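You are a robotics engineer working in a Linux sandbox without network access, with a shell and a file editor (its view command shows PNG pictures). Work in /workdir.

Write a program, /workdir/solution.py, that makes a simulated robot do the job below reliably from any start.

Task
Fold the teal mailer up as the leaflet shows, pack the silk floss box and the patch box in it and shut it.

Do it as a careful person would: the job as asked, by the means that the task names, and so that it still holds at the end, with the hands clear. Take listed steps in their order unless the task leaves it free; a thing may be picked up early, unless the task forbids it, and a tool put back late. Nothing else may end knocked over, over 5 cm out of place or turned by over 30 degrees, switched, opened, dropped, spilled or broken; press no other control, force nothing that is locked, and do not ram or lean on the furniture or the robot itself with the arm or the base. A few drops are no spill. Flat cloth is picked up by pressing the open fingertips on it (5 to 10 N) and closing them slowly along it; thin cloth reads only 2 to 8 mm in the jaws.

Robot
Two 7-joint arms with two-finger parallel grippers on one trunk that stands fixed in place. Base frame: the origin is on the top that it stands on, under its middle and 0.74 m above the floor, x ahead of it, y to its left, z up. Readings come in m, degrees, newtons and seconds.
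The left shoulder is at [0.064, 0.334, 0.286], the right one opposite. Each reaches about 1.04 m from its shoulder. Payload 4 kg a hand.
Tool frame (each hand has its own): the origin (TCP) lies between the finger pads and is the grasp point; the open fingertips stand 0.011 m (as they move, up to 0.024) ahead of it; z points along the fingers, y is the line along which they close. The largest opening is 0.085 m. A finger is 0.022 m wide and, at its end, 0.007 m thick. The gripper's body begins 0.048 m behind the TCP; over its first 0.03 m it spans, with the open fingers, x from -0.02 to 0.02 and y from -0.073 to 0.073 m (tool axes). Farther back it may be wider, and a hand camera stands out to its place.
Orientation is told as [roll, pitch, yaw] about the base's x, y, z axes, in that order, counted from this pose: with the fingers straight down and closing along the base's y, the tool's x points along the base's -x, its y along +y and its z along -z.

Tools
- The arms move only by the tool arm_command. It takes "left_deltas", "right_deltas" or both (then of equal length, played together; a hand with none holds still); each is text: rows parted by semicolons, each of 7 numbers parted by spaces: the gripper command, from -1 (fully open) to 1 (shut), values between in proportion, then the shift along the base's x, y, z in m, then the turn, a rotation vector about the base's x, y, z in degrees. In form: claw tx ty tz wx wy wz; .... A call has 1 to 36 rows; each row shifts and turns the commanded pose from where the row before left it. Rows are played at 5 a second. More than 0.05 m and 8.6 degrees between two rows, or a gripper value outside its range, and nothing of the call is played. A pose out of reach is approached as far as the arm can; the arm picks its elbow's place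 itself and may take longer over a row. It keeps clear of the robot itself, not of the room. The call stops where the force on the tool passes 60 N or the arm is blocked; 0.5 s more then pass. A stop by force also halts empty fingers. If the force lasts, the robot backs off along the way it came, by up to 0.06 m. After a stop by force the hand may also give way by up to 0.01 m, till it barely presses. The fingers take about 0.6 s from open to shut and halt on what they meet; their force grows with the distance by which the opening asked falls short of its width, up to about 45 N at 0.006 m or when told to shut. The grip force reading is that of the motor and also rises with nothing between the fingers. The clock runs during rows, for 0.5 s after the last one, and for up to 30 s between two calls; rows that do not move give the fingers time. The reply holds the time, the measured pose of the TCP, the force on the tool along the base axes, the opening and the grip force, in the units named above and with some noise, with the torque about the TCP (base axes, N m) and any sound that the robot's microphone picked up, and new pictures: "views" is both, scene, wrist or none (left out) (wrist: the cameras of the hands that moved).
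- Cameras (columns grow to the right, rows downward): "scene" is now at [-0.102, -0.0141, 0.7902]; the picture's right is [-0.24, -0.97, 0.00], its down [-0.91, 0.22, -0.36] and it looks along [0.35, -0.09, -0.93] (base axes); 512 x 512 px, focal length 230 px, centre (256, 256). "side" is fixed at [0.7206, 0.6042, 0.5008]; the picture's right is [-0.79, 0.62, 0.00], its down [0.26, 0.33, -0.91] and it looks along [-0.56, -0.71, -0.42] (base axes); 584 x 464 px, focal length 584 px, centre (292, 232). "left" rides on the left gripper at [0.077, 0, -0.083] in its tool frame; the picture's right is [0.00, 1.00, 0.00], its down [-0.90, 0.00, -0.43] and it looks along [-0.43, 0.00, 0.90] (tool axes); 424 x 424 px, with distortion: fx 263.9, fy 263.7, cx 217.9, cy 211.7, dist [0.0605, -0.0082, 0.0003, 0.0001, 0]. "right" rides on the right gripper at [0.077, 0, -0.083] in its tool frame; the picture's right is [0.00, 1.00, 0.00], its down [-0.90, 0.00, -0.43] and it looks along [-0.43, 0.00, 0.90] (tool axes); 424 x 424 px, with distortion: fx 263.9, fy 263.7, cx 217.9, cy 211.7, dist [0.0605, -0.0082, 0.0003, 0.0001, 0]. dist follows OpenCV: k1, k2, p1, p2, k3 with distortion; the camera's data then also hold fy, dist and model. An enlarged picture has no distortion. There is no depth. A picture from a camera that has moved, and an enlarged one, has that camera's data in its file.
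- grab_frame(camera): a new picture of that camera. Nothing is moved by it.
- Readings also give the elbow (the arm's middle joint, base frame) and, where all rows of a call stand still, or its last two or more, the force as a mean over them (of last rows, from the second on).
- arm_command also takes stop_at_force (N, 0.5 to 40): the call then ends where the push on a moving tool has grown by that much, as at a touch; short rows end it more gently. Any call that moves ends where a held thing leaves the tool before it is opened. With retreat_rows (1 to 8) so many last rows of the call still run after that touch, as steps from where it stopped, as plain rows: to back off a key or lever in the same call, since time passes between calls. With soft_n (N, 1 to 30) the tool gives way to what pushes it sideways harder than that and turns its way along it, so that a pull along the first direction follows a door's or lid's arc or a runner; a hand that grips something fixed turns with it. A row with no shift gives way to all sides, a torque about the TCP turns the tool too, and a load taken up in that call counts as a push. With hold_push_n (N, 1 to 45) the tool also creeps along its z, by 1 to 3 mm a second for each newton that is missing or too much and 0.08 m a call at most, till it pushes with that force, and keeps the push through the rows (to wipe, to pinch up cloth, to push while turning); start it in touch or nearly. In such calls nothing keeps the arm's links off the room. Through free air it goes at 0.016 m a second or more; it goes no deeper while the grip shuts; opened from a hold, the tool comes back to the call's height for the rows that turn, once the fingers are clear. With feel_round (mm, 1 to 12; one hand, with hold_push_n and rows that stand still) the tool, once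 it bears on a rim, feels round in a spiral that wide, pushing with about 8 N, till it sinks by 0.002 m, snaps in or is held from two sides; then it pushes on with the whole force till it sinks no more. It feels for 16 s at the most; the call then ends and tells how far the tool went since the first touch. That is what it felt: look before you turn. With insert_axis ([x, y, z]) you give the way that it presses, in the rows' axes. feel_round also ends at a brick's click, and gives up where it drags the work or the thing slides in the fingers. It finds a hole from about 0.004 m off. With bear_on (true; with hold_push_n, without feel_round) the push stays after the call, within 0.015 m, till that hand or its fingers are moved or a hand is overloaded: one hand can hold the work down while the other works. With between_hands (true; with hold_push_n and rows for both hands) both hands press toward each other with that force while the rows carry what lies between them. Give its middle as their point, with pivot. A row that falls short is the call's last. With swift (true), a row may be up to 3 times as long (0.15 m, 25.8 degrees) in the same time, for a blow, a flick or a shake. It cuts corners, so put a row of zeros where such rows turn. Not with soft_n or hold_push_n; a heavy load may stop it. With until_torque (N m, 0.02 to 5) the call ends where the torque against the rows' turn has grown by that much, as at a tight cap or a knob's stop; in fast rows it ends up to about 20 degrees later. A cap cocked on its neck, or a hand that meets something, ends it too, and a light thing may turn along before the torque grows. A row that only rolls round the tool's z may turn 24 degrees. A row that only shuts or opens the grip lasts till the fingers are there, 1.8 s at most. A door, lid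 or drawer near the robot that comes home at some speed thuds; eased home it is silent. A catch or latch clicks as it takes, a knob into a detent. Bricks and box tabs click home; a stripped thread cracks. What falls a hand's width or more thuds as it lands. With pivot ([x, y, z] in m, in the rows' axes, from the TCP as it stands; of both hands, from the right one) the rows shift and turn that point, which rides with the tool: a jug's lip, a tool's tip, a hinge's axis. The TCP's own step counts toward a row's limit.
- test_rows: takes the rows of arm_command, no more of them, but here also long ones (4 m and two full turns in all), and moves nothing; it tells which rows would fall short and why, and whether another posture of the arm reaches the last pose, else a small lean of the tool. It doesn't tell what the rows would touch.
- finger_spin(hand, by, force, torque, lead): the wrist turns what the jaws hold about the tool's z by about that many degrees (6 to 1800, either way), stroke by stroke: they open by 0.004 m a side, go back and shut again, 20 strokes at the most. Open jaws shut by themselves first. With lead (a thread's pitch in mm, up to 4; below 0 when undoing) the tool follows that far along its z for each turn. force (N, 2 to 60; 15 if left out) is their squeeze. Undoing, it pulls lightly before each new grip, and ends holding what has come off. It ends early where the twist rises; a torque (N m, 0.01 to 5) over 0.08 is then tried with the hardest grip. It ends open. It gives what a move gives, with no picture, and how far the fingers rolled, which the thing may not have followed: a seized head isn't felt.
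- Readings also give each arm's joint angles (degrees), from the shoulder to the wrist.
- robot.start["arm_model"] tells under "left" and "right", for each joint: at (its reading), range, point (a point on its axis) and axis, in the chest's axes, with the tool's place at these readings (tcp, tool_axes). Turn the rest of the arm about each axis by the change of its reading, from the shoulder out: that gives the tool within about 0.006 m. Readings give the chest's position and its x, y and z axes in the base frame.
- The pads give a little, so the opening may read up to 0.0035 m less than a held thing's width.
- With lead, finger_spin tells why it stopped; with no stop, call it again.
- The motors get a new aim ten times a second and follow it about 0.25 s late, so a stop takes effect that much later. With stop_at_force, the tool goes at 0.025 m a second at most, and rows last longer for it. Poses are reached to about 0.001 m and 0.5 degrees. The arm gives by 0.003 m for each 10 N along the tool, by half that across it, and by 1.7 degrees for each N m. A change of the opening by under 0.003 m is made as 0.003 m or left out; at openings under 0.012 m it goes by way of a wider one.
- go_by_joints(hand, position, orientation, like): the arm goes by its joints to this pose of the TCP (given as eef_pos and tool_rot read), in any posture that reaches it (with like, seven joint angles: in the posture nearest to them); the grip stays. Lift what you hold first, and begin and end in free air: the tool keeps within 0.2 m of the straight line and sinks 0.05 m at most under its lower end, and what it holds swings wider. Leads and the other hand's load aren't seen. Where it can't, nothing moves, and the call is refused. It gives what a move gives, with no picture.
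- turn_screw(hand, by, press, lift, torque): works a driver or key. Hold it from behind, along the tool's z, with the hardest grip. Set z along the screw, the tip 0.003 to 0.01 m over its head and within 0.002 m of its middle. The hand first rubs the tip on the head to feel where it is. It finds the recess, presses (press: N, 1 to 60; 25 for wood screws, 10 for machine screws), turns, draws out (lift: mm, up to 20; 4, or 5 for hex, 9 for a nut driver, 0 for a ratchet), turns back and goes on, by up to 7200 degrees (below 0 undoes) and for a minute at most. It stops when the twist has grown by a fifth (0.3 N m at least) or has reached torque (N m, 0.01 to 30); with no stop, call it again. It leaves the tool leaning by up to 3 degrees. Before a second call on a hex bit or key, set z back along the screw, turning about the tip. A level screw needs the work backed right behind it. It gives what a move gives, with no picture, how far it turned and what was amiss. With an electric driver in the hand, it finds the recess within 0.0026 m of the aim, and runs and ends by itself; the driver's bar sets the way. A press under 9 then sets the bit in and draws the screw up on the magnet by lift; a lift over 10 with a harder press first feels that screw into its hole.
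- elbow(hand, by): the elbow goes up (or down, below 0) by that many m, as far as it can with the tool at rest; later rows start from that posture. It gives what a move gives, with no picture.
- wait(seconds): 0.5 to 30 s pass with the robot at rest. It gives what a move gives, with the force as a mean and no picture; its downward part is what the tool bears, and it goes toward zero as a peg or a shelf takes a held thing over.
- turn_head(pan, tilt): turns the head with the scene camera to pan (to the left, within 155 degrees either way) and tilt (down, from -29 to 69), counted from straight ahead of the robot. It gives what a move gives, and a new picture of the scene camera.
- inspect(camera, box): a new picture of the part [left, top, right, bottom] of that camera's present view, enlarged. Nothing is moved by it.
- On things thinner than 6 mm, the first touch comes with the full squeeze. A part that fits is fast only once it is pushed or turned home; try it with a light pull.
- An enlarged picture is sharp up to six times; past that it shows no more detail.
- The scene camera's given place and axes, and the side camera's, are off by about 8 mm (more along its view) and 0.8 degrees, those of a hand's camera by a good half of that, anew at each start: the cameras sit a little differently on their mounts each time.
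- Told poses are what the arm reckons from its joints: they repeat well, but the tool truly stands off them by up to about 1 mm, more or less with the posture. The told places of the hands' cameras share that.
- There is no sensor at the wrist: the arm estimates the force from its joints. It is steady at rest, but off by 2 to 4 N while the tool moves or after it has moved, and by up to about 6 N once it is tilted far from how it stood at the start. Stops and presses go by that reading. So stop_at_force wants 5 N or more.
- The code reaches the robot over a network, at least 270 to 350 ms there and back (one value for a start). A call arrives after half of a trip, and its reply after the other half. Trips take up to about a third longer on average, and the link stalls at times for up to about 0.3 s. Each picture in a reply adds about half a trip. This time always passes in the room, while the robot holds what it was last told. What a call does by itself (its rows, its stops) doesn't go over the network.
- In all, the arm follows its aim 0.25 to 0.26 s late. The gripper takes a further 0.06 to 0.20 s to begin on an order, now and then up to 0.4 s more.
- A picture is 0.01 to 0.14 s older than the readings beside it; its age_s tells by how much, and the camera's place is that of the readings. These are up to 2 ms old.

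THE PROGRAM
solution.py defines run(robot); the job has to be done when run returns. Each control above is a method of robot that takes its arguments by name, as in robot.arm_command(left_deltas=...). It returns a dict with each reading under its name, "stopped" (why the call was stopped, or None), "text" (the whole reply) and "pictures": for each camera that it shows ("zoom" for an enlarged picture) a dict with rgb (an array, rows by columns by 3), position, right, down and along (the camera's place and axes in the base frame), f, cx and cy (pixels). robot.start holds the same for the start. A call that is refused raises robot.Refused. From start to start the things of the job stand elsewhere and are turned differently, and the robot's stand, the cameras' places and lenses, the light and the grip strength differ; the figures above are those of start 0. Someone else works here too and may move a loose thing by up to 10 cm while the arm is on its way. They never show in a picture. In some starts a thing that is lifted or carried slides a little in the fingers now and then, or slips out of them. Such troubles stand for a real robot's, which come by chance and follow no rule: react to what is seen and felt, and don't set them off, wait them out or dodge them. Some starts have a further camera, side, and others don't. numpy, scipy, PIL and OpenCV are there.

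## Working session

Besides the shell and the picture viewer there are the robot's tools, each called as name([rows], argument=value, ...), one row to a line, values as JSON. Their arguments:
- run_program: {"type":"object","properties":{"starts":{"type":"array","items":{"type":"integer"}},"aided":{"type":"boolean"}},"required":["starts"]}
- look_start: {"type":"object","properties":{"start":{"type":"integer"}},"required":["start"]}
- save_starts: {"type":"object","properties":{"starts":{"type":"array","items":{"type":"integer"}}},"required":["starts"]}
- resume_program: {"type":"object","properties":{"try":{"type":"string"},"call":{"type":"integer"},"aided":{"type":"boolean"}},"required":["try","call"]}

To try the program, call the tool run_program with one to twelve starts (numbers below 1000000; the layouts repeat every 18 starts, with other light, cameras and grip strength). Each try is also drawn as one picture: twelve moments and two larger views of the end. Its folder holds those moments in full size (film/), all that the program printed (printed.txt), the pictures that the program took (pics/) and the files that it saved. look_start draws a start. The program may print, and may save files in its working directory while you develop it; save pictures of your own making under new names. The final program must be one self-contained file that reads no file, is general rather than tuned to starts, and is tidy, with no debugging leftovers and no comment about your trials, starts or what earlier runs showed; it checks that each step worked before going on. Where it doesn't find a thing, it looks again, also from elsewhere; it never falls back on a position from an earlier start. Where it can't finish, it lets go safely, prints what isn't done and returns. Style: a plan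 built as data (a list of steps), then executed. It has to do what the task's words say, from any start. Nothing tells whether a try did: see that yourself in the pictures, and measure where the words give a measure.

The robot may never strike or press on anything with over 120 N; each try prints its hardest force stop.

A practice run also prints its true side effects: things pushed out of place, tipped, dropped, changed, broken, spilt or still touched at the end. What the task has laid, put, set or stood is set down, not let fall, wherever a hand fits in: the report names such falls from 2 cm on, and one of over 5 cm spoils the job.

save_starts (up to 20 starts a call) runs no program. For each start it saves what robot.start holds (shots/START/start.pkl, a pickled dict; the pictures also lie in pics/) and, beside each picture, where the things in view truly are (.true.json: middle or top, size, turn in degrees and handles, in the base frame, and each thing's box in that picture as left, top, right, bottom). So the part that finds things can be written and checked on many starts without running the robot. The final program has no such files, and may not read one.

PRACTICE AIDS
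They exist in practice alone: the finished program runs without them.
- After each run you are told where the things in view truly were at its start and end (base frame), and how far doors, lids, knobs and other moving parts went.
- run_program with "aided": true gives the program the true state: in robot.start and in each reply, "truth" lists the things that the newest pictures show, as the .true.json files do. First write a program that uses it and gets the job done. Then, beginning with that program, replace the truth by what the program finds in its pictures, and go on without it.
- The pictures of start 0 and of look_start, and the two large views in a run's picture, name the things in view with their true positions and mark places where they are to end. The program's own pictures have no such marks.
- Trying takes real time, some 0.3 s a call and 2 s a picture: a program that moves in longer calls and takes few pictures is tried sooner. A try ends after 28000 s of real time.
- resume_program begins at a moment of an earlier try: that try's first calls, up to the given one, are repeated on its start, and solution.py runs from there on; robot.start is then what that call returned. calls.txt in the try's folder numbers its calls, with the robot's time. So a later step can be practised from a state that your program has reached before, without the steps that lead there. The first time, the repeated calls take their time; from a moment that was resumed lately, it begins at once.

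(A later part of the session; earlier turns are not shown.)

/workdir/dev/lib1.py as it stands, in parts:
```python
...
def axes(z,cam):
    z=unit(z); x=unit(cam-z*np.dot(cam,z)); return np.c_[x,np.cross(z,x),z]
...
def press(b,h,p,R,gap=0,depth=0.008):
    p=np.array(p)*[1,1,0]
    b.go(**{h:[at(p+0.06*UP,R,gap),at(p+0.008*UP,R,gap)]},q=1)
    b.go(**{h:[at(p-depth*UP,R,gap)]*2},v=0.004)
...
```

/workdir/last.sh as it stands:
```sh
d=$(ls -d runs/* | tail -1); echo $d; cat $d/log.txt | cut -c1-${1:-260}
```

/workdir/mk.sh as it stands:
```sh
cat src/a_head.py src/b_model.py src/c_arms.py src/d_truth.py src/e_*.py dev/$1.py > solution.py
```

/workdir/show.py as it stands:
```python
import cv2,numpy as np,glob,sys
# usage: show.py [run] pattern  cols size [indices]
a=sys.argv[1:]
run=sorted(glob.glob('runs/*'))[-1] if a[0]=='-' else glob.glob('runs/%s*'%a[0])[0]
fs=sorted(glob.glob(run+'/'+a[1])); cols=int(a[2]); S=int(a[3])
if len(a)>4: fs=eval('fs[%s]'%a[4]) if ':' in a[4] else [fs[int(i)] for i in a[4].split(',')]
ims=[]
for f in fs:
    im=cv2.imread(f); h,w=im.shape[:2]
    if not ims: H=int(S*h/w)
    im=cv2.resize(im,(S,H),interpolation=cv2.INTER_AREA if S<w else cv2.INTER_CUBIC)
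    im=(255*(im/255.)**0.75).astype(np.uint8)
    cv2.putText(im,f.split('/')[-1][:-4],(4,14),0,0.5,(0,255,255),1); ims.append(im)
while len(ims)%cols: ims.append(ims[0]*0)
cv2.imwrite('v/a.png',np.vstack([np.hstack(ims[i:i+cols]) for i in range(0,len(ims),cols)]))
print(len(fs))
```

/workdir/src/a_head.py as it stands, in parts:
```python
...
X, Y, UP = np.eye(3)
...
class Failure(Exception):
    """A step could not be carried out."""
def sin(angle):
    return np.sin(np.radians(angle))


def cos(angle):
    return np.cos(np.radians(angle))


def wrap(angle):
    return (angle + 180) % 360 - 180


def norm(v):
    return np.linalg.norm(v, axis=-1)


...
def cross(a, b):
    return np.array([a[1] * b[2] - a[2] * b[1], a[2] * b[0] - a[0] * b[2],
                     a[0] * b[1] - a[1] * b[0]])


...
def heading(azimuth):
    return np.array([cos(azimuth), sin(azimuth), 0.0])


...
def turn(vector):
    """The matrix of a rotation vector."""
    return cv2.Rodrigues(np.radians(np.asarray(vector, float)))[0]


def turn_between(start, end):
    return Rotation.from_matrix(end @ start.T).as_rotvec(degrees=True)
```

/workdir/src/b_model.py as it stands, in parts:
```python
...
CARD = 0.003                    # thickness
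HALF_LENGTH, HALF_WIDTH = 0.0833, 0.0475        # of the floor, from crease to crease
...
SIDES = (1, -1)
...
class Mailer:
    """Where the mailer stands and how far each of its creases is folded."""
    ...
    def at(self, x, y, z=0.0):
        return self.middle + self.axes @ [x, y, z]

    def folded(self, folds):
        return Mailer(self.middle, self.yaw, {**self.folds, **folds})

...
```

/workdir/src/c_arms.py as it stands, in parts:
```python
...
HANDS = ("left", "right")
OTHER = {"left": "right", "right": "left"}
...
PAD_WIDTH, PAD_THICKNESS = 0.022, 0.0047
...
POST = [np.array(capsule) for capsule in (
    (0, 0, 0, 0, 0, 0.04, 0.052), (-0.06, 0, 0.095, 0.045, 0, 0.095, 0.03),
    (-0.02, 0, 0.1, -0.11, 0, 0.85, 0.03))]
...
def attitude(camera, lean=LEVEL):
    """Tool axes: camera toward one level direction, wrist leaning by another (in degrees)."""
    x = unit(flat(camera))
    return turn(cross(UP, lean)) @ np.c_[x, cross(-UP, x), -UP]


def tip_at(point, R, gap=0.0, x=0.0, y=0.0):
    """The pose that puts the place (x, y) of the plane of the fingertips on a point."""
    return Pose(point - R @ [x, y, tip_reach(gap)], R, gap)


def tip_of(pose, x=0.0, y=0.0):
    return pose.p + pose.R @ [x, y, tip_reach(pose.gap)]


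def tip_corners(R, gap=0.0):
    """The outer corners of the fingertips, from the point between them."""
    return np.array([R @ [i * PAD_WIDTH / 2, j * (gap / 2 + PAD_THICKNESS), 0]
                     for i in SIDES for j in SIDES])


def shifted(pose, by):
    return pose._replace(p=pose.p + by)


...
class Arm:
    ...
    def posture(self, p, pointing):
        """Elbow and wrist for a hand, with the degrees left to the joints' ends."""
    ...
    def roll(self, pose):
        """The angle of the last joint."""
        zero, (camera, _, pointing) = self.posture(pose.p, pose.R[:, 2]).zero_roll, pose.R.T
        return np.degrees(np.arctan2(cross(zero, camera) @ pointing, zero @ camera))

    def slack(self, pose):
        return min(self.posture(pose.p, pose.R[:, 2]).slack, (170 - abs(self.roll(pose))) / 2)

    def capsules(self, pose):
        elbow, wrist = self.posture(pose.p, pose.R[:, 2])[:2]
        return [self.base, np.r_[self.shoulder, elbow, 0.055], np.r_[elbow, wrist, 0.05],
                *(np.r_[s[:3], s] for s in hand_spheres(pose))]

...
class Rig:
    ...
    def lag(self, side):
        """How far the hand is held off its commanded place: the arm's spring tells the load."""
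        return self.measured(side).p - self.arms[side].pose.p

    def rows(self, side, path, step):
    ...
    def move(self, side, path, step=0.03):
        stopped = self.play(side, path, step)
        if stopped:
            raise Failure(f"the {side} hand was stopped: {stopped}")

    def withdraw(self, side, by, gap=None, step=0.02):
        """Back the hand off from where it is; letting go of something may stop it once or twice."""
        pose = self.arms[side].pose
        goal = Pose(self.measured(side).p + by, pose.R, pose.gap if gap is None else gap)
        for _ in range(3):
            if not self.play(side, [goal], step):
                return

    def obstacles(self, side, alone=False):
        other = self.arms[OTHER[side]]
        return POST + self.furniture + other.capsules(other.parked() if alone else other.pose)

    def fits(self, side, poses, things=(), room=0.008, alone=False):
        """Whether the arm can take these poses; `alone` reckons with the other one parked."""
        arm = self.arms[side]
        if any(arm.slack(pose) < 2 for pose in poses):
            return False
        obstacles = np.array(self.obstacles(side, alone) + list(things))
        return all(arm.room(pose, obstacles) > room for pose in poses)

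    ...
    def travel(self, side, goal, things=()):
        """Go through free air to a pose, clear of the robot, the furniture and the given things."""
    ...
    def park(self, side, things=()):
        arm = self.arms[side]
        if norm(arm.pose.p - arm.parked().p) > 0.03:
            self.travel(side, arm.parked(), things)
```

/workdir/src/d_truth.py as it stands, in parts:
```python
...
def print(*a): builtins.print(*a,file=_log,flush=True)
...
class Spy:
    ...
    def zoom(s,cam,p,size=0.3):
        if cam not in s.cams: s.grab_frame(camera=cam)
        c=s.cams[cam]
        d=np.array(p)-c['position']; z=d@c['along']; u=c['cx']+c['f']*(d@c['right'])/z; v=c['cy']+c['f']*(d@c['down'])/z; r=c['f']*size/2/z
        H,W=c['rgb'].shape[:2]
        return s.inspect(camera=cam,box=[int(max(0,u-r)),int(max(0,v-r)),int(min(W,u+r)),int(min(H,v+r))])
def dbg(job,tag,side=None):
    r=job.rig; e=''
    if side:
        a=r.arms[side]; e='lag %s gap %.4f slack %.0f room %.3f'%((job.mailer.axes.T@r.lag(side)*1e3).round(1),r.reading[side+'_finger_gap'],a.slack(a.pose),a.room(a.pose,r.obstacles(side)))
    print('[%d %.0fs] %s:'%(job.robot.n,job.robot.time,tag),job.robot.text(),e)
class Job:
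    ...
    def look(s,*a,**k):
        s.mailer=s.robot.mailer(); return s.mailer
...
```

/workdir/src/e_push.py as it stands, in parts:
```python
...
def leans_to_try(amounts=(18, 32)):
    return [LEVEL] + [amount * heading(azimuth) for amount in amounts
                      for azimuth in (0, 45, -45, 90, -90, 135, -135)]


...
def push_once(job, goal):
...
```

```bash
cd /workdir; cat > src/e_skill.py <<'E'
# ---------------------------------------------------------------- holding and folding flaps

Flap = namedtuple("Flap", "crease outward length")      # crease: a point on it, on the table


def bring(job, goals):
    """Take the hands to their poses, each as soon as the other one is out of its way."""
    rig, things = job.rig, job.things()
    order = sorted(goals, key=lambda side: not rig.fits(side, [goals[side]], room=0.004))
    if not rig.fits(order[0], [goals[order[0]]], room=0.004):
        rig.park(OTHER[order[0]], things)
    for side in order:
        rig.travel(side, goals[side], things)


def swept(rig, side, path, count=6):
    """What an arm passes through on a path, as obstacles."""
    picks = np.unique(np.linspace(0, len(path) - 1, count).round().astype(int))
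    return [capsule for i in picks for capsule in rig.arms[side].capsules(path[i])]


def standing(point, R, gap=0.0):
    """The pose in which the lowest corner of the fingertips is at a point's height."""
    return tip_at(point - tip_corners(R, gap)[:, 2].min() * UP, R, gap)


def find_hold(job, side, spots, things):
    """A pose in which this hand can press one of the spots down, or None."""
    rig, mailer = job.rig, job.mailer
    options = itertools.product(leans_to_try((10, 20, 30)), spots, (90, -90, 0, 180))
    best = (0.006, None)
    for lean, spot, camera in options:
        pose = standing(spot, attitude(heading(mailer.yaw + camera), lean))
        if spot[0] < job.table_edge - 0.012 and rig.arms[side].slack(pose) > 3:
            room = rig.arms[side].room(pose, POST + rig.furniture + things)
            best = max(best, (min(room, 0.02) - norm(lean) * 2e-4, pose), key=lambda e: e[0])
    return best[1]


def with_holder(job, paths, spots, states=()):
    """Pick a path that one hand can follow while the other holds; bring both there and press."""
    rig = job.rig
    panels = [capsule for state in (job.mailer, *states) for capsule in state.capsules()]
    for path in paths:
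        for side in sorted(HANDS, key=lambda side: -rig.arms[side].sign * (path[0].p - spots[0])[1]):
            rolls = [rig.arms[side].roll(pose) for pose in path]
            if np.ptp(rolls) < 200 and rig.fits(side, path, room=0.003, alone=True):
                hold = find_hold(job, OTHER[side], spots, panels + swept(rig, side, path))
                if hold:
                    print('hold',side,job.mailer.axes.T@(tip_of(hold)-job.mailer.middle),hold.R[:,2].round(2),hold.R[:,0].round(1),path[0].R[:,2].round(2)) #DBG
                    bring(job, {OTHER[side]: shifted(hold, 0.03 * UP), side: path[0]})
                    rig.move(OTHER[side], [shifted(hold, 0.006 * UP)])
                    rig.move(OTHER[side], [shifted(hold, -0.009 * UP)] * 2, 0.005)
                    return side, path
    raise Failure("the hands cannot both reach the mailer")


def flap_pose(flap, across, up, lean, aside):
    """The shut hand with the lower edge of its side that faces the crease at (across, up)."""
    R = turn(cross(UP, flap.outward) * lean) @ attitude(flap.outward, aside)
    low = PAD_THICKNESS * sin(norm(aside))
    return tip_at(flap.crease + across * flap.outward + (up + low) * UP, R, x=-PAD_WIDTH / 2)


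def asides(flap):
    """Leans along the crease, which may bring a flap within reach."""
    along = cross(UP, flap.outward)
    return [amount * along * (1 if along[0] > 0 else -1) for amount in (0, 12, 24, -12, 34)]


def flick_path(flap, angle, preload, aside):
    """The fingertips bear on the edge of a flat flap and take it up by friction."""
    path = [flap_pose(flap, flap.length + 0.012, up, 0, aside) for up in (0.03, -0.0005)]
    for t in np.linspace(0, angle, int(angle / 5) + 1):
        path.append(flap_pose(flap, (flap.length - preload) * cos(t),
                              (flap.length - 0.55 * preload) * sin(t) - 0.001 * cos(t),
                              min(t, 15), aside))
    return path + [shifted(path[-1], 0.025 * (cos(angle) * flap.outward + sin(angle) * UP))]


def flick(job, flap, angle, preload, spots):
    """Raise a flat flap so far that it stays off the table when it springs back."""
    rig = job.rig
    side, path = with_holder(
        job, (flick_path(flap, angle, preload, aside) for aside in asides(flap)), spots)
    rig.move(side, path[1:2], 0.01)
    rig.move(side, path[2:3] * 2, 0.005)
    error = rig.lag(side) @ flap.outward - 0.9 * preload
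    dbg(job,'edge err %.4f'%error,side) #DBG
    path = [shifted(pose, error * flap.outward) for pose in path]
    rig.move(side, path[2:-1], 0.01)
    dbg(job,'flicked',side) #DBG
    rig.withdraw(side, path[-1].p - path[-2].p)
    return side


def sweep_point(flap, t, radius, lean):
    """Where the pad's edge goes for the flap to stand at t: under its edge, later on its face."""
    along, under = np.array([cos(t), sin(t)]), np.array([sin(t), -cos(t)])
    facing, down = np.array([-cos(lean), sin(lean)]), np.array([-sin(lean), -cos(lean)])
    if t <= 90 - lean:
        return [0, CARD / 2] + flap.length * along + 0.012 * down
    return [0, CARD / 2] + radius * along + PAD_WIDTH * max(0, under @ facing) * under


def sweep_path(flap, start, end, aside, lean=25):
    """Push a flap that is off the table up and over; past upright, push it near its crease."""
    points = []
    for t in np.linspace(start, end, int((end - start) / 7) + 2):
        radius = np.interp(t, (95, 115), (flap.length - 0.012, 0.045))
        points.append(sweep_point(flap, t, radius, lean))
    points = [points[0] + [0.02, 0.04], points[0] + [0.02, 0]] + points
    return [flap_pose(flap, across, max(up, 0.001 + PAD_WIDTH * sin(lean)), lean, aside)
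            for across, up in points]


def let_go(job, side):
    job.rig.withdraw(side, 0.04 * UP)


E
cat > dev/e6.py <<'E'
def run(robot):
    job=Job(robot); rig=job.rig; job.table_edge=0.29
    for h in HANDS: rig.arms[h].pose=rig.arms[h].pose._replace(gap=0)
    goals=[Mailer([0.14,-s*0.14,0],s*55-90) for s in SIDES]; q=job.mailer
    g=min(goals,key=lambda g:norm(g.at(*BALANCE)-q.at(*BALANCE))+0.003*abs(wrap(g.yaw-q.yaw)))
    for i in range(4):
        m=job.look(); dbg(job,'slide')
        if norm(m.middle-g.middle)<0.025 and abs(wrap(m.yaw-g.yaw))<8: break
        push_once(job,g)
    job.robot.zoom('side',m.middle,0.5)
    m=job.look(); s=1 if m.x[0]>0 else -1
    flap=Flap(m.at(0,HALF_WIDTH),m.y,0.198)
    side=flick(job,flap,28,0.004,[m.at(0,0.02),m.at(s*0.04,0.02)]); let_go(job,OTHER[side])
    m=job.look(); dbg(job,'rest')
    flap=Flap(m.at(s*0.015,HALF_WIDTH),m.y,0.198)
    side,path=with_holder(job,(sweep_path(flap,m.folds['back'],152,a) for a in asides(flap)),[m.at(s*0.128,0),m.at(s*0.175,0)],[m.folded({'back':a}) for a in (60,90,120,150)])
    n=len(path)
    for k in range(1,n,3):
        rig.move(side,path[k:k+3],0.025 if k<n-5 else 0.006); dbg(job,'sweep',side)
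        if k in(7,n-3,n-2,n-1): job.robot.zoom('side',m.at(0,0,0.05),0.5)
    rig.move(side,path[-2:-8:-1],0.02); rig.withdraw(side,0.07*m.y+0.05*UP); let_go(job,OTHER[side]); dbg(job,'rest')
    job.robot.zoom('side',m.at(0,0,0.05),0.5)
E
sh mk.sh e6
```

```text
(no output)
```

run_program(starts=[9], aided=true)

```text
start 9: the program crashed; ended at 12 s after 2 calls; force stops 0; side effects: none; picture: runs/021_start9/film.png
truly, at the start (base frame, m): teal mailer middle [0.107, 0.148, 0.002], turned -175.0 degrees; silk floss box middle [0.166, -0.272, 0.008], turned -117.0 degrees; teal mailer inside top [0.107, 0.144, 0.003], turned -175.0 degrees; patch box middle [0.184, 0.39, 0.008], turned -107.0 degrees; teal mailer left inner wall middle [0.281, 0.162, 0.002], turned to -0.0 degrees (shut 90.0, open 0.0); teal mailer left wall top middle [0.25, 0.159, 0.002], turned to -0.0 degrees (shut 90.0, open 0.0); teal mailer left back ear middle [0.213, 0.082, 0.002], turned to 0.0 degrees (shut 90.0, open 0.0); teal mailer left outer wall middle [0.219, 0.157, 0.002], turned to -0.0 degrees (shut 90.0, open 0.0); teal mailer left lid wing middle [0.211, 0.006, 0.002], turned to 0.0 degrees (shut 90.0, open 0.0); teal mailer left front ear middle [0.201, 0.23, 0.002], turned to -0.0 degrees (shut 90.0, open 0.0); teal mailer back wall middle [0.113, 0.072, 0.002], turned to -0.0 degrees (shut 90.0, open 0.0)
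truly, at the end (base frame, m): teal mailer middle [0.107, 0.148, 0.002], turned -175.0 degrees; silk floss box middle [0.166, -0.272, 0.008], turned -117.0 degrees; teal mailer inside top [0.107, 0.144, 0.003], turned -175.0 degrees; patch box middle [0.184, 0.39, 0.008], turned -107.0 degrees; teal mailer left front ear middle [0.201, 0.23, 0.002], turned to -0.0 degrees (shut 90.0, open 0.0); teal mailer front wall middle [0.101, 0.223, 0.002], turned to 0.0 degrees (shut 90.0, open 0.0); teal mailer left outer wall middle [0.219, 0.157, 0.002], turned to -0.0 degrees (shut 90.0, open 0.0); teal mailer left wall top middle [0.25, 0.159, 0.002], turned to -0.0 degrees (shut 90.0, open 0.0); teal mailer left inner wall middle [0.281, 0.162, 0.002], turned to -0.0 degrees (shut 90.0, open 0.0); teal mailer right front ear middle [0.001, 0.214, 0.002], turned to -0.0 degrees (shut 90.0, open 0.0); teal mailer left back ear middle [0.213, 0.082, 0.002], turned to 0.0 degrees (shut 90.0, open 0.0); teal mailer back wall middle [0.113, 0.072, 0.002], turned to -0.0 degrees (shut 90.0, open 0.0); teal mailer right outer wall middle [-0.005, 0.139, 0.002], turned to -0.0 degrees (shut 90.0, open 0.0); teal mailer right wall top middle [-0.036, 0.136, 0.002], turned to -0.0 degrees (shut 90.0, open 0.0); teal mailer right back ear middle [0.013, 0.066, 0.002], turned to 0.0 degrees (shut 90.0, open 0.0); teal mailer right inner wall middle [-0.067, 0.134, 0.002], turned to -0.0 degrees (shut 90.0, open 0.0)
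truly, parts that move: teal mailer left inner wall turns from 90 (shut) to 0 (open) degrees: -0 at the start, -0 to -0 on the way, -0 at the end; teal mailer left wall top turns from 90 (shut) to 0 (open) degrees: -0 at the start, -0 to -0 on the way, -0 at the end; teal mailer left back ear turns from 90 (shut) to 0 (open) degrees: 0 at the start, 0 to 0 on the way, 0 at the end; teal mailer left outer wall turns from 90 (shut) to 0 (open) degrees: -0 at the start, -0 to -0 on the way, -0 at the end; teal mailer left lid wing turns from 90 (shut) to 0 (open) degrees: 0 at the start, 0 to 0 on the way, 0 at the end; teal mailer left front ear turns from 90 (shut) to 0 (open) degrees: -0 at the start, -0 to -0 on the way, -0 at the end; teal mailer back wall turns from 90 (shut) to 0 (open) degrees: -0 at the start, -0 to -0 on the way, -0 at the end; teal mailer front wall turns from 90 (shut) to 0 (open) degrees: 0 at the start, 0 to 0 on the way, 0 at the end
Traceback (most recent call last):
  File "solution.py", line 729, in run
    push_once(job,g)
    ~~~~~~~~~^^^^^^^
  File "solution.py", line 581, in push_once
    rig.travel(side, path[0], job.things())
    ~~~~~~~~~~^^^^^^^^^^^^^^^^^^^^^^^^^^^^^
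  File "solution.py", line 426, in travel
    self.move(side, best[1], 0.048)
    ~~~~~~~~~^^^^^^^^^^^^^^^^^^^^^^
  File "solution.py", line 370, in move
    raise Failure(f"the {side} hand was stopped: {stopped}")
<run_path>.Failure: the right hand was stopped: out of reach
```

```bash
cd /workdir; sh last.sh; python3 show.py - 'pics/*zoom.png' 4 380
```

```text
runs/021_start9
[0 0s] slide:  | [0.107, 0.148, 0.002] -175  
   ! 2 ['right hand out of reach, approached as far as the arm can: row 21 (row 21: the arm would meet the other arm; short by 0.024 m and 4.0 degrees)']Traceback (most recent call last):
  File "/workdir/show.py", line 15, in <module>
    cv2.imwrite('v/a.png',np.vstack([np.hstack(ims[i:i+cols]) for i in range(0,len(ims),cols)]))
                          ~~~~~~~~~^^^^^^^^^^^^^^^^^^^^^^^^^^^^^^^^^^^^^^^^^^^^^^^^^^^^^^^^^^^^
    return _nx.concatenate(arrs, 0, dtype=dtype, casting=casting)
           ~~~~~~~~~~~~~~~^^^^^^^^^^^^^^^^^^^^^^^^^^^^^^^^^^^^^^^
ValueError: need at least one array to concatenate
```

```bash
cd /workdir; python3 - <<'E'
s=open('src/c_arms.py').read()
s=s.replace("np.r_[self.shoulder, elbow, 0.055], np.r_[elbow, wrist, 0.05],","np.r_[self.shoulder, elbow, 0.09], np.r_[elbow, wrist, 0.055],")
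s=s.replace('''        if any(arm.slack(pose) < 2 for pose in poses):
            return False''','''        if any(arm.slack(pose) < 2 for pose in poses):
            return False''')
open('src/c_arms.py','w').write(s)
E
sh mk.sh e6
```

```text
(no output)
```

run_program(starts=[9], aided=true)

```text
start 9: the program crashed; ended at 13 s after 2 calls; force stops 0; side effects: none; picture: runs/022_start9/film.png
truly, at the start (base frame, m): teal mailer middle [0.107, 0.148, 0.002], turned -175.0 degrees; silk floss box middle [0.166, -0.272, 0.008], turned -117.0 degrees; teal mailer inside top [0.107, 0.144, 0.003], turned -175.0 degrees; patch box middle [0.184, 0.39, 0.008], turned -107.0 degrees; teal mailer left inner wall middle [0.281, 0.162, 0.002], turned to -0.0 degrees (shut 90.0, open 0.0); teal mailer left wall top middle [0.25, 0.159, 0.002], turned to -0.0 degrees (shut 90.0, open 0.0); teal mailer left back ear middle [0.213, 0.082, 0.002], turned to 0.0 degrees (shut 90.0, open 0.0); teal mailer left outer wall middle [0.219, 0.157, 0.002], turned to -0.0 degrees (shut 90.0, open 0.0); teal mailer left lid wing middle [0.211, 0.006, 0.002], turned to 0.0 degrees (shut 90.0, open 0.0); teal mailer left front ear middle [0.201, 0.23, 0.002], turned to -0.0 degrees (shut 90.0, open 0.0); teal mailer back wall middle [0.113, 0.072, 0.002], turned to -0.0 degrees (shut 90.0, open 0.0)
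truly, at the end (base frame, m): teal mailer middle [0.107, 0.148, 0.002], turned -175.0 degrees; silk floss box middle [0.166, -0.272, 0.008], turned -117.0 degrees; teal mailer inside top [0.107, 0.144, 0.003], turned -175.0 degrees; patch box middle [0.184, 0.39, 0.008], turned -107.0 degrees; teal mailer front wall middle [0.101, 0.223, 0.002], turned to 0.0 degrees (shut 90.0, open 0.0); teal mailer left front ear middle [0.201, 0.23, 0.002], turned to -0.0 degrees (shut 90.0, open 0.0); teal mailer left outer wall middle [0.219, 0.157, 0.002], turned to -0.0 degrees (shut 90.0, open 0.0); teal mailer left wall top middle [0.25, 0.159, 0.002], turned to -0.0 degrees (shut 90.0, open 0.0); teal mailer right front ear middle [0.001, 0.214, 0.002], turned to -0.0 degrees (shut 90.0, open 0.0); teal mailer left inner wall middle [0.281, 0.162, 0.002], turned to -0.0 degrees (shut 90.0, open 0.0); teal mailer right outer wall middle [-0.005, 0.139, 0.002], turned to -0.0 degrees (shut 90.0, open 0.0); teal mailer left back ear middle [0.213, 0.082, 0.002], turned to 0.0 degrees (shut 90.0, open 0.0); teal mailer back wall middle [0.113, 0.072, 0.002], turned to -0.0 degrees (shut 90.0, open 0.0); teal mailer right wall top middle [-0.036, 0.136, 0.002], turned to -0.0 degrees (shut 90.0, open 0.0); teal mailer right back ear middle [0.013, 0.066, 0.002], turned to 0.0 degrees (shut 90.0, open 0.0); teal mailer right inner wall middle [-0.067, 0.134, 0.002], turned to -0.0 degrees (shut 90.0, open 0.0)
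truly, parts that move: teal mailer left inner wall turns from 90 (shut) to 0 (open) degrees: -0 at the start, -0 to -0 on the way, -0 at the end; teal mailer left wall top turns from 90 (shut) to 0 (open) degrees: -0 at the start, -0 to -0 on the way, -0 at the end; teal mailer left back ear turns from 90 (shut) to 0 (open) degrees: 0 at the start, 0 to 0 on the way, 0 at the end; teal mailer left outer wall turns from 90 (shut) to 0 (open) degrees: -0 at the start, -0 to -0 on the way, -0 at the end; teal mailer left lid wing turns from 90 (shut) to 0 (open) degrees: 0 at the start, 0 to 0 on the way, 0 at the end; teal mailer left front ear turns from 90 (shut) to 0 (open) degrees: -0 at the start, -0 to -0 on the way, -0 at the end; teal mailer back wall turns from 90 (shut) to 0 (open) degrees: -0 at the start, -0 to -0 on the way, -0 at the end; teal mailer front wall turns from 90 (shut) to 0 (open) degrees: 0 at the start, 0 to 0 on the way, 0 at the end
Traceback (most recent call last):
  File "solution.py", line 729, in run
    push_once(job,g)
    ~~~~~~~~~^^^^^^^
  File "solution.py", line 581, in push_once
    rig.travel(side, path[0], job.things())
    ~~~~~~~~~~^^^^^^^^^^^^^^^^^^^^^^^^^^^^^
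  File "solution.py", line 426, in travel
    self.move(side, best[1], 0.048)
    ~~~~~~~~~^^^^^^^^^^^^^^^^^^^^^^
  File "solution.py", line 370, in move
    raise Failure(f"the {side} hand was stopped: {stopped}")
<run_path>.Failure: the right hand was stopped: out of reach
```

```bash
cd /workdir; sh last.sh; python3 show.py - 'pics/*zoom.png' 4 380
```

```text
runs/022_start9
[0 0s] slide:  | [0.107, 0.148, 0.002] -175  
   ! 2 ["right hand out of reach, approached as far as the arm can: row 23 (row 23: the arm would meet the robot's body; short by 0.012 m and 3.0 degrees)"]Traceback (most recent call last):
  File "/workdir/show.py", line 15, in <module>
    cv2.imwrite('v/a.png',np.vstack([np.hstack(ims[i:i+cols]) for i in range(0,len(ims),cols)]))
                          ~~~~~~~~~^^^^^^^^^^^^^^^^^^^^^^^^^^^^^^^^^^^^^^^^^^^^^^^^^^^^^^^^^^^^
    return _nx.concatenate(arrs, 0, dtype=dtype, casting=casting)
           ~~~~~~~~~~~~~~~^^^^^^^^^^^^^^^^^^^^^^^^^^^^^^^^^^^^^^^
ValueError: need at least one array to concatenate
```

```bash
cd /workdir; cat > dev/e7.py <<'E'
import re,pickle
def run(robot):
    job=Job(robot); rig=job.rig; out=[]
    for h in HANDS: rig.arms[h].pose=rig.arms[h].pose._replace(gap=0)
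    rig.park('left'); rig.travel('right',tip_at(np.array([0.3,0.0,0.2]),attitude(X)))
    arm=rig.arms['right']; rng=np.random.default_rng(0); first=True
    for k in range(110):
        if k<70: c=np.array([0,0,0.]); az=rng.uniform(-25,50)
        else: c=np.array([0.06,0.33,0]); az=rng.uniform(-80,-10)
        z=rng.choice([0.002,0.002,0.06,0.12,0.2]); cam=rng.choice([0,90,-90,150]); lean=rng.choice([0,0,20,35])*heading(rng.uniform(-50,50))
        R=attitude(heading(cam),lean)
        a=tip_at(c+0.26*heading(az)+z*UP,R); 
        path=[a]+[shifted(a,-heading(az)*d) for d in np.arange(0.01,0.25,0.01)]
        if arm.slack(a)<3: continue
        p=arm.pose; rows=[]
        for g in path: rows.append(np.r_[1,g.p-p.p,turn_between(p.R,g.R)]); p=g
        r=robot.test_rows(right_deltas='; '.join(' '.join('%.5f'%v for v in x) for x in rows))
        if first: print(r); first=False
        m=re.search(r'row (\d+): ([^;]*);',r['text'])
        if not m: print(k,r['text'][:100]); continue
        g=path[int(m.group(1))-1]; out.append((g,m.group(2)))
        o=rig.obstacles('right')
        print(k,m.group(1),m.group(2)[-14:],tip_of(g).round(3),cam,lean[:2].round(),'post %.3f other %.3f'%(arm.room(g,POST),arm.room(g,o[3:])))
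    pickle.dump([(tuple(g),t) for g,t in out],open('lim.pkl','wb')); print(rig.reading['left_elbow'],rig.arms['left'].posture(rig.arms['left'].pose.p,-UP))
E
sh mk.sh e7
```

```text
(no output)
```

run_program(starts=[9])

```text
start 9: the program crashed; ended at 1 s after 1 calls; force stops 0; side effects: none; picture: runs/023_start9/film.png
truly, at the start (base frame, m): teal mailer middle [0.107, 0.148, 0.002], turned -175.0 degrees; silk floss box middle [0.166, -0.272, 0.008], turned -117.0 degrees; teal mailer inside top [0.107, 0.144, 0.003], turned -175.0 degrees; patch box middle [0.184, 0.39, 0.008], turned -107.0 degrees; teal mailer left inner wall middle [0.281, 0.162, 0.002], turned to -0.0 degrees (shut 90.0, open 0.0); teal mailer left wall top middle [0.25, 0.159, 0.002], turned to -0.0 degrees (shut 90.0, open 0.0); teal mailer left back ear middle [0.213, 0.082, 0.002], turned to 0.0 degrees (shut 90.0, open 0.0); teal mailer left outer wall middle [0.219, 0.157, 0.002], turned to -0.0 degrees (shut 90.0, open 0.0); teal mailer left lid wing middle [0.211, 0.006, 0.002], turned to 0.0 degrees (shut 90.0, open 0.0); teal mailer left front ear middle [0.201, 0.23, 0.002], turned to -0.0 degrees (shut 90.0, open 0.0); teal mailer back wall middle [0.113, 0.072, 0.002], turned to -0.0 degrees (shut 90.0, open 0.0)
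truly, at the end (base frame, m): teal mailer middle [0.107, 0.148, 0.002], turned -175.0 degrees; silk floss box middle [0.166, -0.272, 0.008], turned -117.0 degrees; teal mailer inside top [0.107, 0.144, 0.003], turned -175.0 degrees; patch box middle [0.184, 0.39, 0.008], turned -107.0 degrees; teal mailer left inner wall middle [0.281, 0.162, 0.002], turned to -0.0 degrees (shut 90.0, open 0.0); teal mailer left wall top middle [0.25, 0.159, 0.002], turned to -0.0 degrees (shut 90.0, open 0.0); teal mailer left back ear middle [0.213, 0.082, 0.002], turned to 0.0 degrees (shut 90.0, open 0.0); teal mailer left outer wall middle [0.219, 0.157, 0.002], turned to -0.0 degrees (shut 90.0, open 0.0); teal mailer left lid wing middle [0.211, 0.006, 0.002], turned to 0.0 degrees (shut 90.0, open 0.0); teal mailer left front ear middle [0.201, 0.23, 0.002], turned to -0.0 degrees (shut 90.0, open 0.0); teal mailer back wall middle [0.113, 0.072, 0.002], turned to -0.0 degrees (shut 90.0, open 0.0)
truly, parts that move: teal mailer left inner wall turns from 90 (shut) to 0 (open) degrees: -0 at the start, -0 to -0 on the way, -0 at the end; teal mailer left wall top turns from 90 (shut) to 0 (open) degrees: -0 at the start, -0 to -0 on the way, -0 at the end; teal mailer left back ear turns from 90 (shut) to 0 (open) degrees: 0 at the start, 0 to 0 on the way, 0 at the end; teal mailer left outer wall turns from 90 (shut) to 0 (open) degrees: -0 at the start, -0 to -0 on the way, -0 at the end; teal mailer left lid wing turns from 90 (shut) to 0 (open) degrees: 0 at the start, 0 to 0 on the way, 0 at the end; teal mailer left front ear turns from 90 (shut) to 0 (open) degrees: -0 at the start, -0 to -0 on the way, -0 at the end; teal mailer back wall turns from 90 (shut) to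 0 (open) degrees: -0 at the start, -0 to -0 on the way, -0 at the end
Traceback (most recent call last):
  File "solution.py", line 723, in run
    job=Job(robot); rig=job.rig; out=[]
  File "solution.py", line 480, in __init__
    s.mailer=s.robot.mailer()
             ~~~~~~~~~~~~~~^^
  File "solution.py", line 460, in mailer
    m=s.T['teal mailer']
      ~~~^^^^^^^^^^^^^^^
KeyError: 'teal mailer'
```

```bash
cd /workdir; sh last.sh 420 | head -3;  sh last.sh 100 | tail -n +3 | grep -v joint | awk 'NR%2==0' | head -45
```

```text
runs/023_start9
```

```bash
cd /workdir && ls && ls src dev runs && cat mk.sh && wc -l src/*.py dev/*.py && cat src/a_head.py src/b_model.py
```

```text
dev
last.sh
mk.sh
pics
runs
shots
show.py
solution.py
src
start0
v
dev:
e1.py
e2.py
e3.py
e4.py
e5.py
e6.py
e7.py
kin.py
lib0.py
lib1.py
mock.py
rect.py
t.py
t_push.py
tab.py

runs:
002_start12
003_start4
004_start4
005_start4
006_start4
007_start4
008_start4
009_start4
010_start4
011_start4
012_start1
013_start1
014_start1
015_start4
016_start4
017_start4
018_start4
019_start4
020_start1
021_start9
022_start9
023_start9

src:
a_head.py
b_model.py
c_arms.py
d_truth.py
e_push.py
e_skill.py
cat src/a_head.py src/b_model.py src/c_arms.py src/d_truth.py src/e_*.py dev/$1.py > solution.py
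   69 src/a_head.py
  105 src/b_model.py
  259 src/c_arms.py
   50 src/d_truth.py
  117 src/e_push.py
  120 src/e_skill.py
   32 dev/e1.py
   17 dev/e2.py
   33 dev/e3.py
   15 dev/e4.py
   14 dev/e5.py
   22 dev/e6.py
   24 dev/e7.py
   39 dev/kin.py
   75 dev/lib0.py
   74 dev/lib1.py
   33 dev/mock.py
   14 dev/rect.py
   10 dev/t.py
   13 dev/t_push.py
   22 dev/tab.py
 1157 total
"""Fold the teal mailer as its leaflet shows, pack the two boxes in it and shut it.

Lengths are in metres and angles in degrees.  The mailer's own frame has its origin on the
table under the middle of its floor, x along its length and y from the front wall to the lid.
"""
import itertools
from collections import namedtuple

import cv2
import numpy as np
from scipy.optimize import least_squares
from scipy.spatial.transform import Rotation

# ---------------------------------------------------------------- geometry

X, Y, UP = np.eye(3)
LEVEL = np.zeros(3)


class Failure(Exception):
    """A step could not be carried out."""


def sin(angle):
    return np.sin(np.radians(angle))


def cos(angle):
    return np.cos(np.radians(angle))


def wrap(angle):
    return (angle + 180) % 360 - 180


def norm(v):
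    return np.linalg.norm(v, axis=-1)


def unit(v):
    return np.asarray(v, float) / max(norm(v), 1e-12)


def cross(a, b):
    return np.array([a[1] * b[2] - a[2] * b[1], a[2] * b[0] - a[0] * b[2],
                     a[0] * b[1] - a[1] * b[0]])


def flat(v):
    return np.asarray(v, float) * [1, 1, 0]


def heading(azimuth):
    return np.array([cos(azimuth), sin(azimuth), 0.0])


def azimuth_of(v):
    return np.degrees(np.arctan2(v[1], v[0]))


def turn(vector):
    """The matrix of a rotation vector."""
    return cv2.Rodrigues(np.radians(np.asarray(vector, float)))[0]


def turn_between(start, end):
    return Rotation.from_matrix(end @ start.T).as_rotvec(degrees=True)


# ---------------------------------------------------------------- the mailer

CARD = 0.003                    # thickness
HALF_LENGTH, HALF_WIDTH = 0.0833, 0.0475        # of the floor, from crease to crease
WALL = 0.0568                   # height of a wall
EAR_X, EAR = 0.080, 0.0427      # where an ear's crease is, and its length
TOP, INNER = 0.0068, 0.0538     # the strip on top of a side wall, and the inner wall
LID, TUCK = 0.0912, 0.050
WING_X, WING = 0.0723, 0.047
LID_Y = HALF_WIDTH + WALL
SIDES = (1, -1)

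Panel = namedtuple("Panel", "parent crease outward outline")


def both_halves(half):
    return half + [(-x, y) for x, y in reversed(half)]


def cut_blank():
    """The panels as they lie in the flat blank, each after the one that it hangs on."""
    a, b = HALF_LENGTH, HALF_WIDTH
    top_x, inner_x, end_x = a + WALL, a + WALL + TOP, a + WALL + TOP + INNER
    tuck_y, end_y = LID_Y + LID, LID_Y + LID + TUCK
    ear = [(EAR_X, 0.0505), (0.119, 0.0505), (0.1227, 0.054), (0.1227, 0.0862),
           (0.098, 0.1005), (EAR_X, 0.1018)]
    wing = [(WING_X, 0.107), (0.0775, 0.1072), (0.088, 0.1115), (0.100, 0.121),
            (0.1105, 0.1325), (0.1193, 0.1455), (0.1193, 0.1715), (WING_X, 0.188)]
    panels = {
        "floor": (None, (0, 0), Y, both_halves([(a, -b), (a, b)])),
        "front": ("floor", (0, -b), -Y, both_halves(
            [(EAR_X, -b), (EAR_X, -0.1035), (0.0103, -0.1035), (0.0085, -0.0975),
             (0.004, -0.094)])),
        "back": ("floor", (0, b), Y, both_halves([(EAR_X, b), (EAR_X, LID_Y)])),
        "lid": ("back", (0, LID_Y), Y, both_halves([(WING_X, LID_Y), (WING_X, tuck_y)])),
        "tuck": ("lid", (0, tuck_y), Y, both_halves(
            [(0.067, tuck_y), (0.067, 0.2255), (0.0655, 0.2332), (0.0611, 0.2396),
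             (0.0547, 0.244), (0.047, end_y)]))}
    for s in SIDES:
        for name, parent, x, outline in (
                ("front ear", "front", EAR_X, [(x, -y) for x, y in ear]),
                ("back ear", "back", EAR_X, ear),
                ("wing", "lid", WING_X, wing),
                ("outer", "floor", a,
                 [(a, -0.0487), (top_x, -0.0487), (top_x, 0.0487), (a, 0.0487)]),
                ("top", ("outer", s), top_x,
                 [(top_x, -0.0445), (inner_x, -0.0445), (inner_x, 0.0445), (top_x, 0.0445)]),
                ("inner", ("top", s), inner_x,
                 [(inner_x, -0.044), (end_x, -0.0417), (end_x, 0.0417), (inner_x, 0.044)])):
            panels[name, s] = (parent, (s * x, 0), s * X, [(s * u, v) for u, v in outline])
    return {name: Panel(parent, np.r_[crease, CARD / 2], outward,
                        np.array([(u, v, CARD / 2) for u, v in outline]))
            for name, (parent, crease, outward, outline) in panels.items()}


PANELS = cut_blank()


class Mailer:
    """Where the mailer stands and how far each of its creases is folded."""

    def __init__(self, middle, yaw, folds=None):
        self.middle, self.yaw = flat(middle), wrap(yaw)
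        self.folds = {**dict.fromkeys(PANELS, 0.0), **(folds or {})}
        self.axes = turn(yaw * UP)
        self.x, self.y = self.axes.T[:2]

    def at(self, x, y, z=0.0):
        return self.middle + self.axes @ [x, y, z]

    def folded(self, folds):
        return Mailer(self.middle, self.yaw, {**self.folds, **folds})

    def moved(self, middle, yaw):
        return Mailer(middle, yaw, self.folds)

    def placings(self):
        """Per panel, the turn and shift that take it from the flat blank to the base frame."""
        placed = {None: (self.axes, self.middle)}
        for name, panel in PANELS.items():
            R, t = placed[panel.parent]
            fold = turn(cross(panel.outward, UP) * self.folds[name])
            placed[name] = (R @ fold, t + R @ (panel.crease - fold @ panel.crease))
        return placed

    def on(self, name, x, y, lift=0.0):
        """Where a point of the flat blank is now; lift is toward the panel's inner face."""
        R, t = self.placings()[name]
        return R @ [x, y, CARD / 2 + lift] + t

    def outlines(self):
        placed = self.placings()
        return {name: panel.outline @ placed[name][0].T + placed[name][1]
                for name, panel in PANELS.items()}

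    def capsules(self):
        """The raised panels as obstacles."""
        found = []
        for outline in self.outlines().values():
            if outline[:, 2].max() > 0.012:
                for a, b in zip(outline, np.roll(outline, -1, 0)):
                    found += [np.r_[a, b, 0.003], np.r_[a, outline.mean(0), 0.003]]
        return found
```

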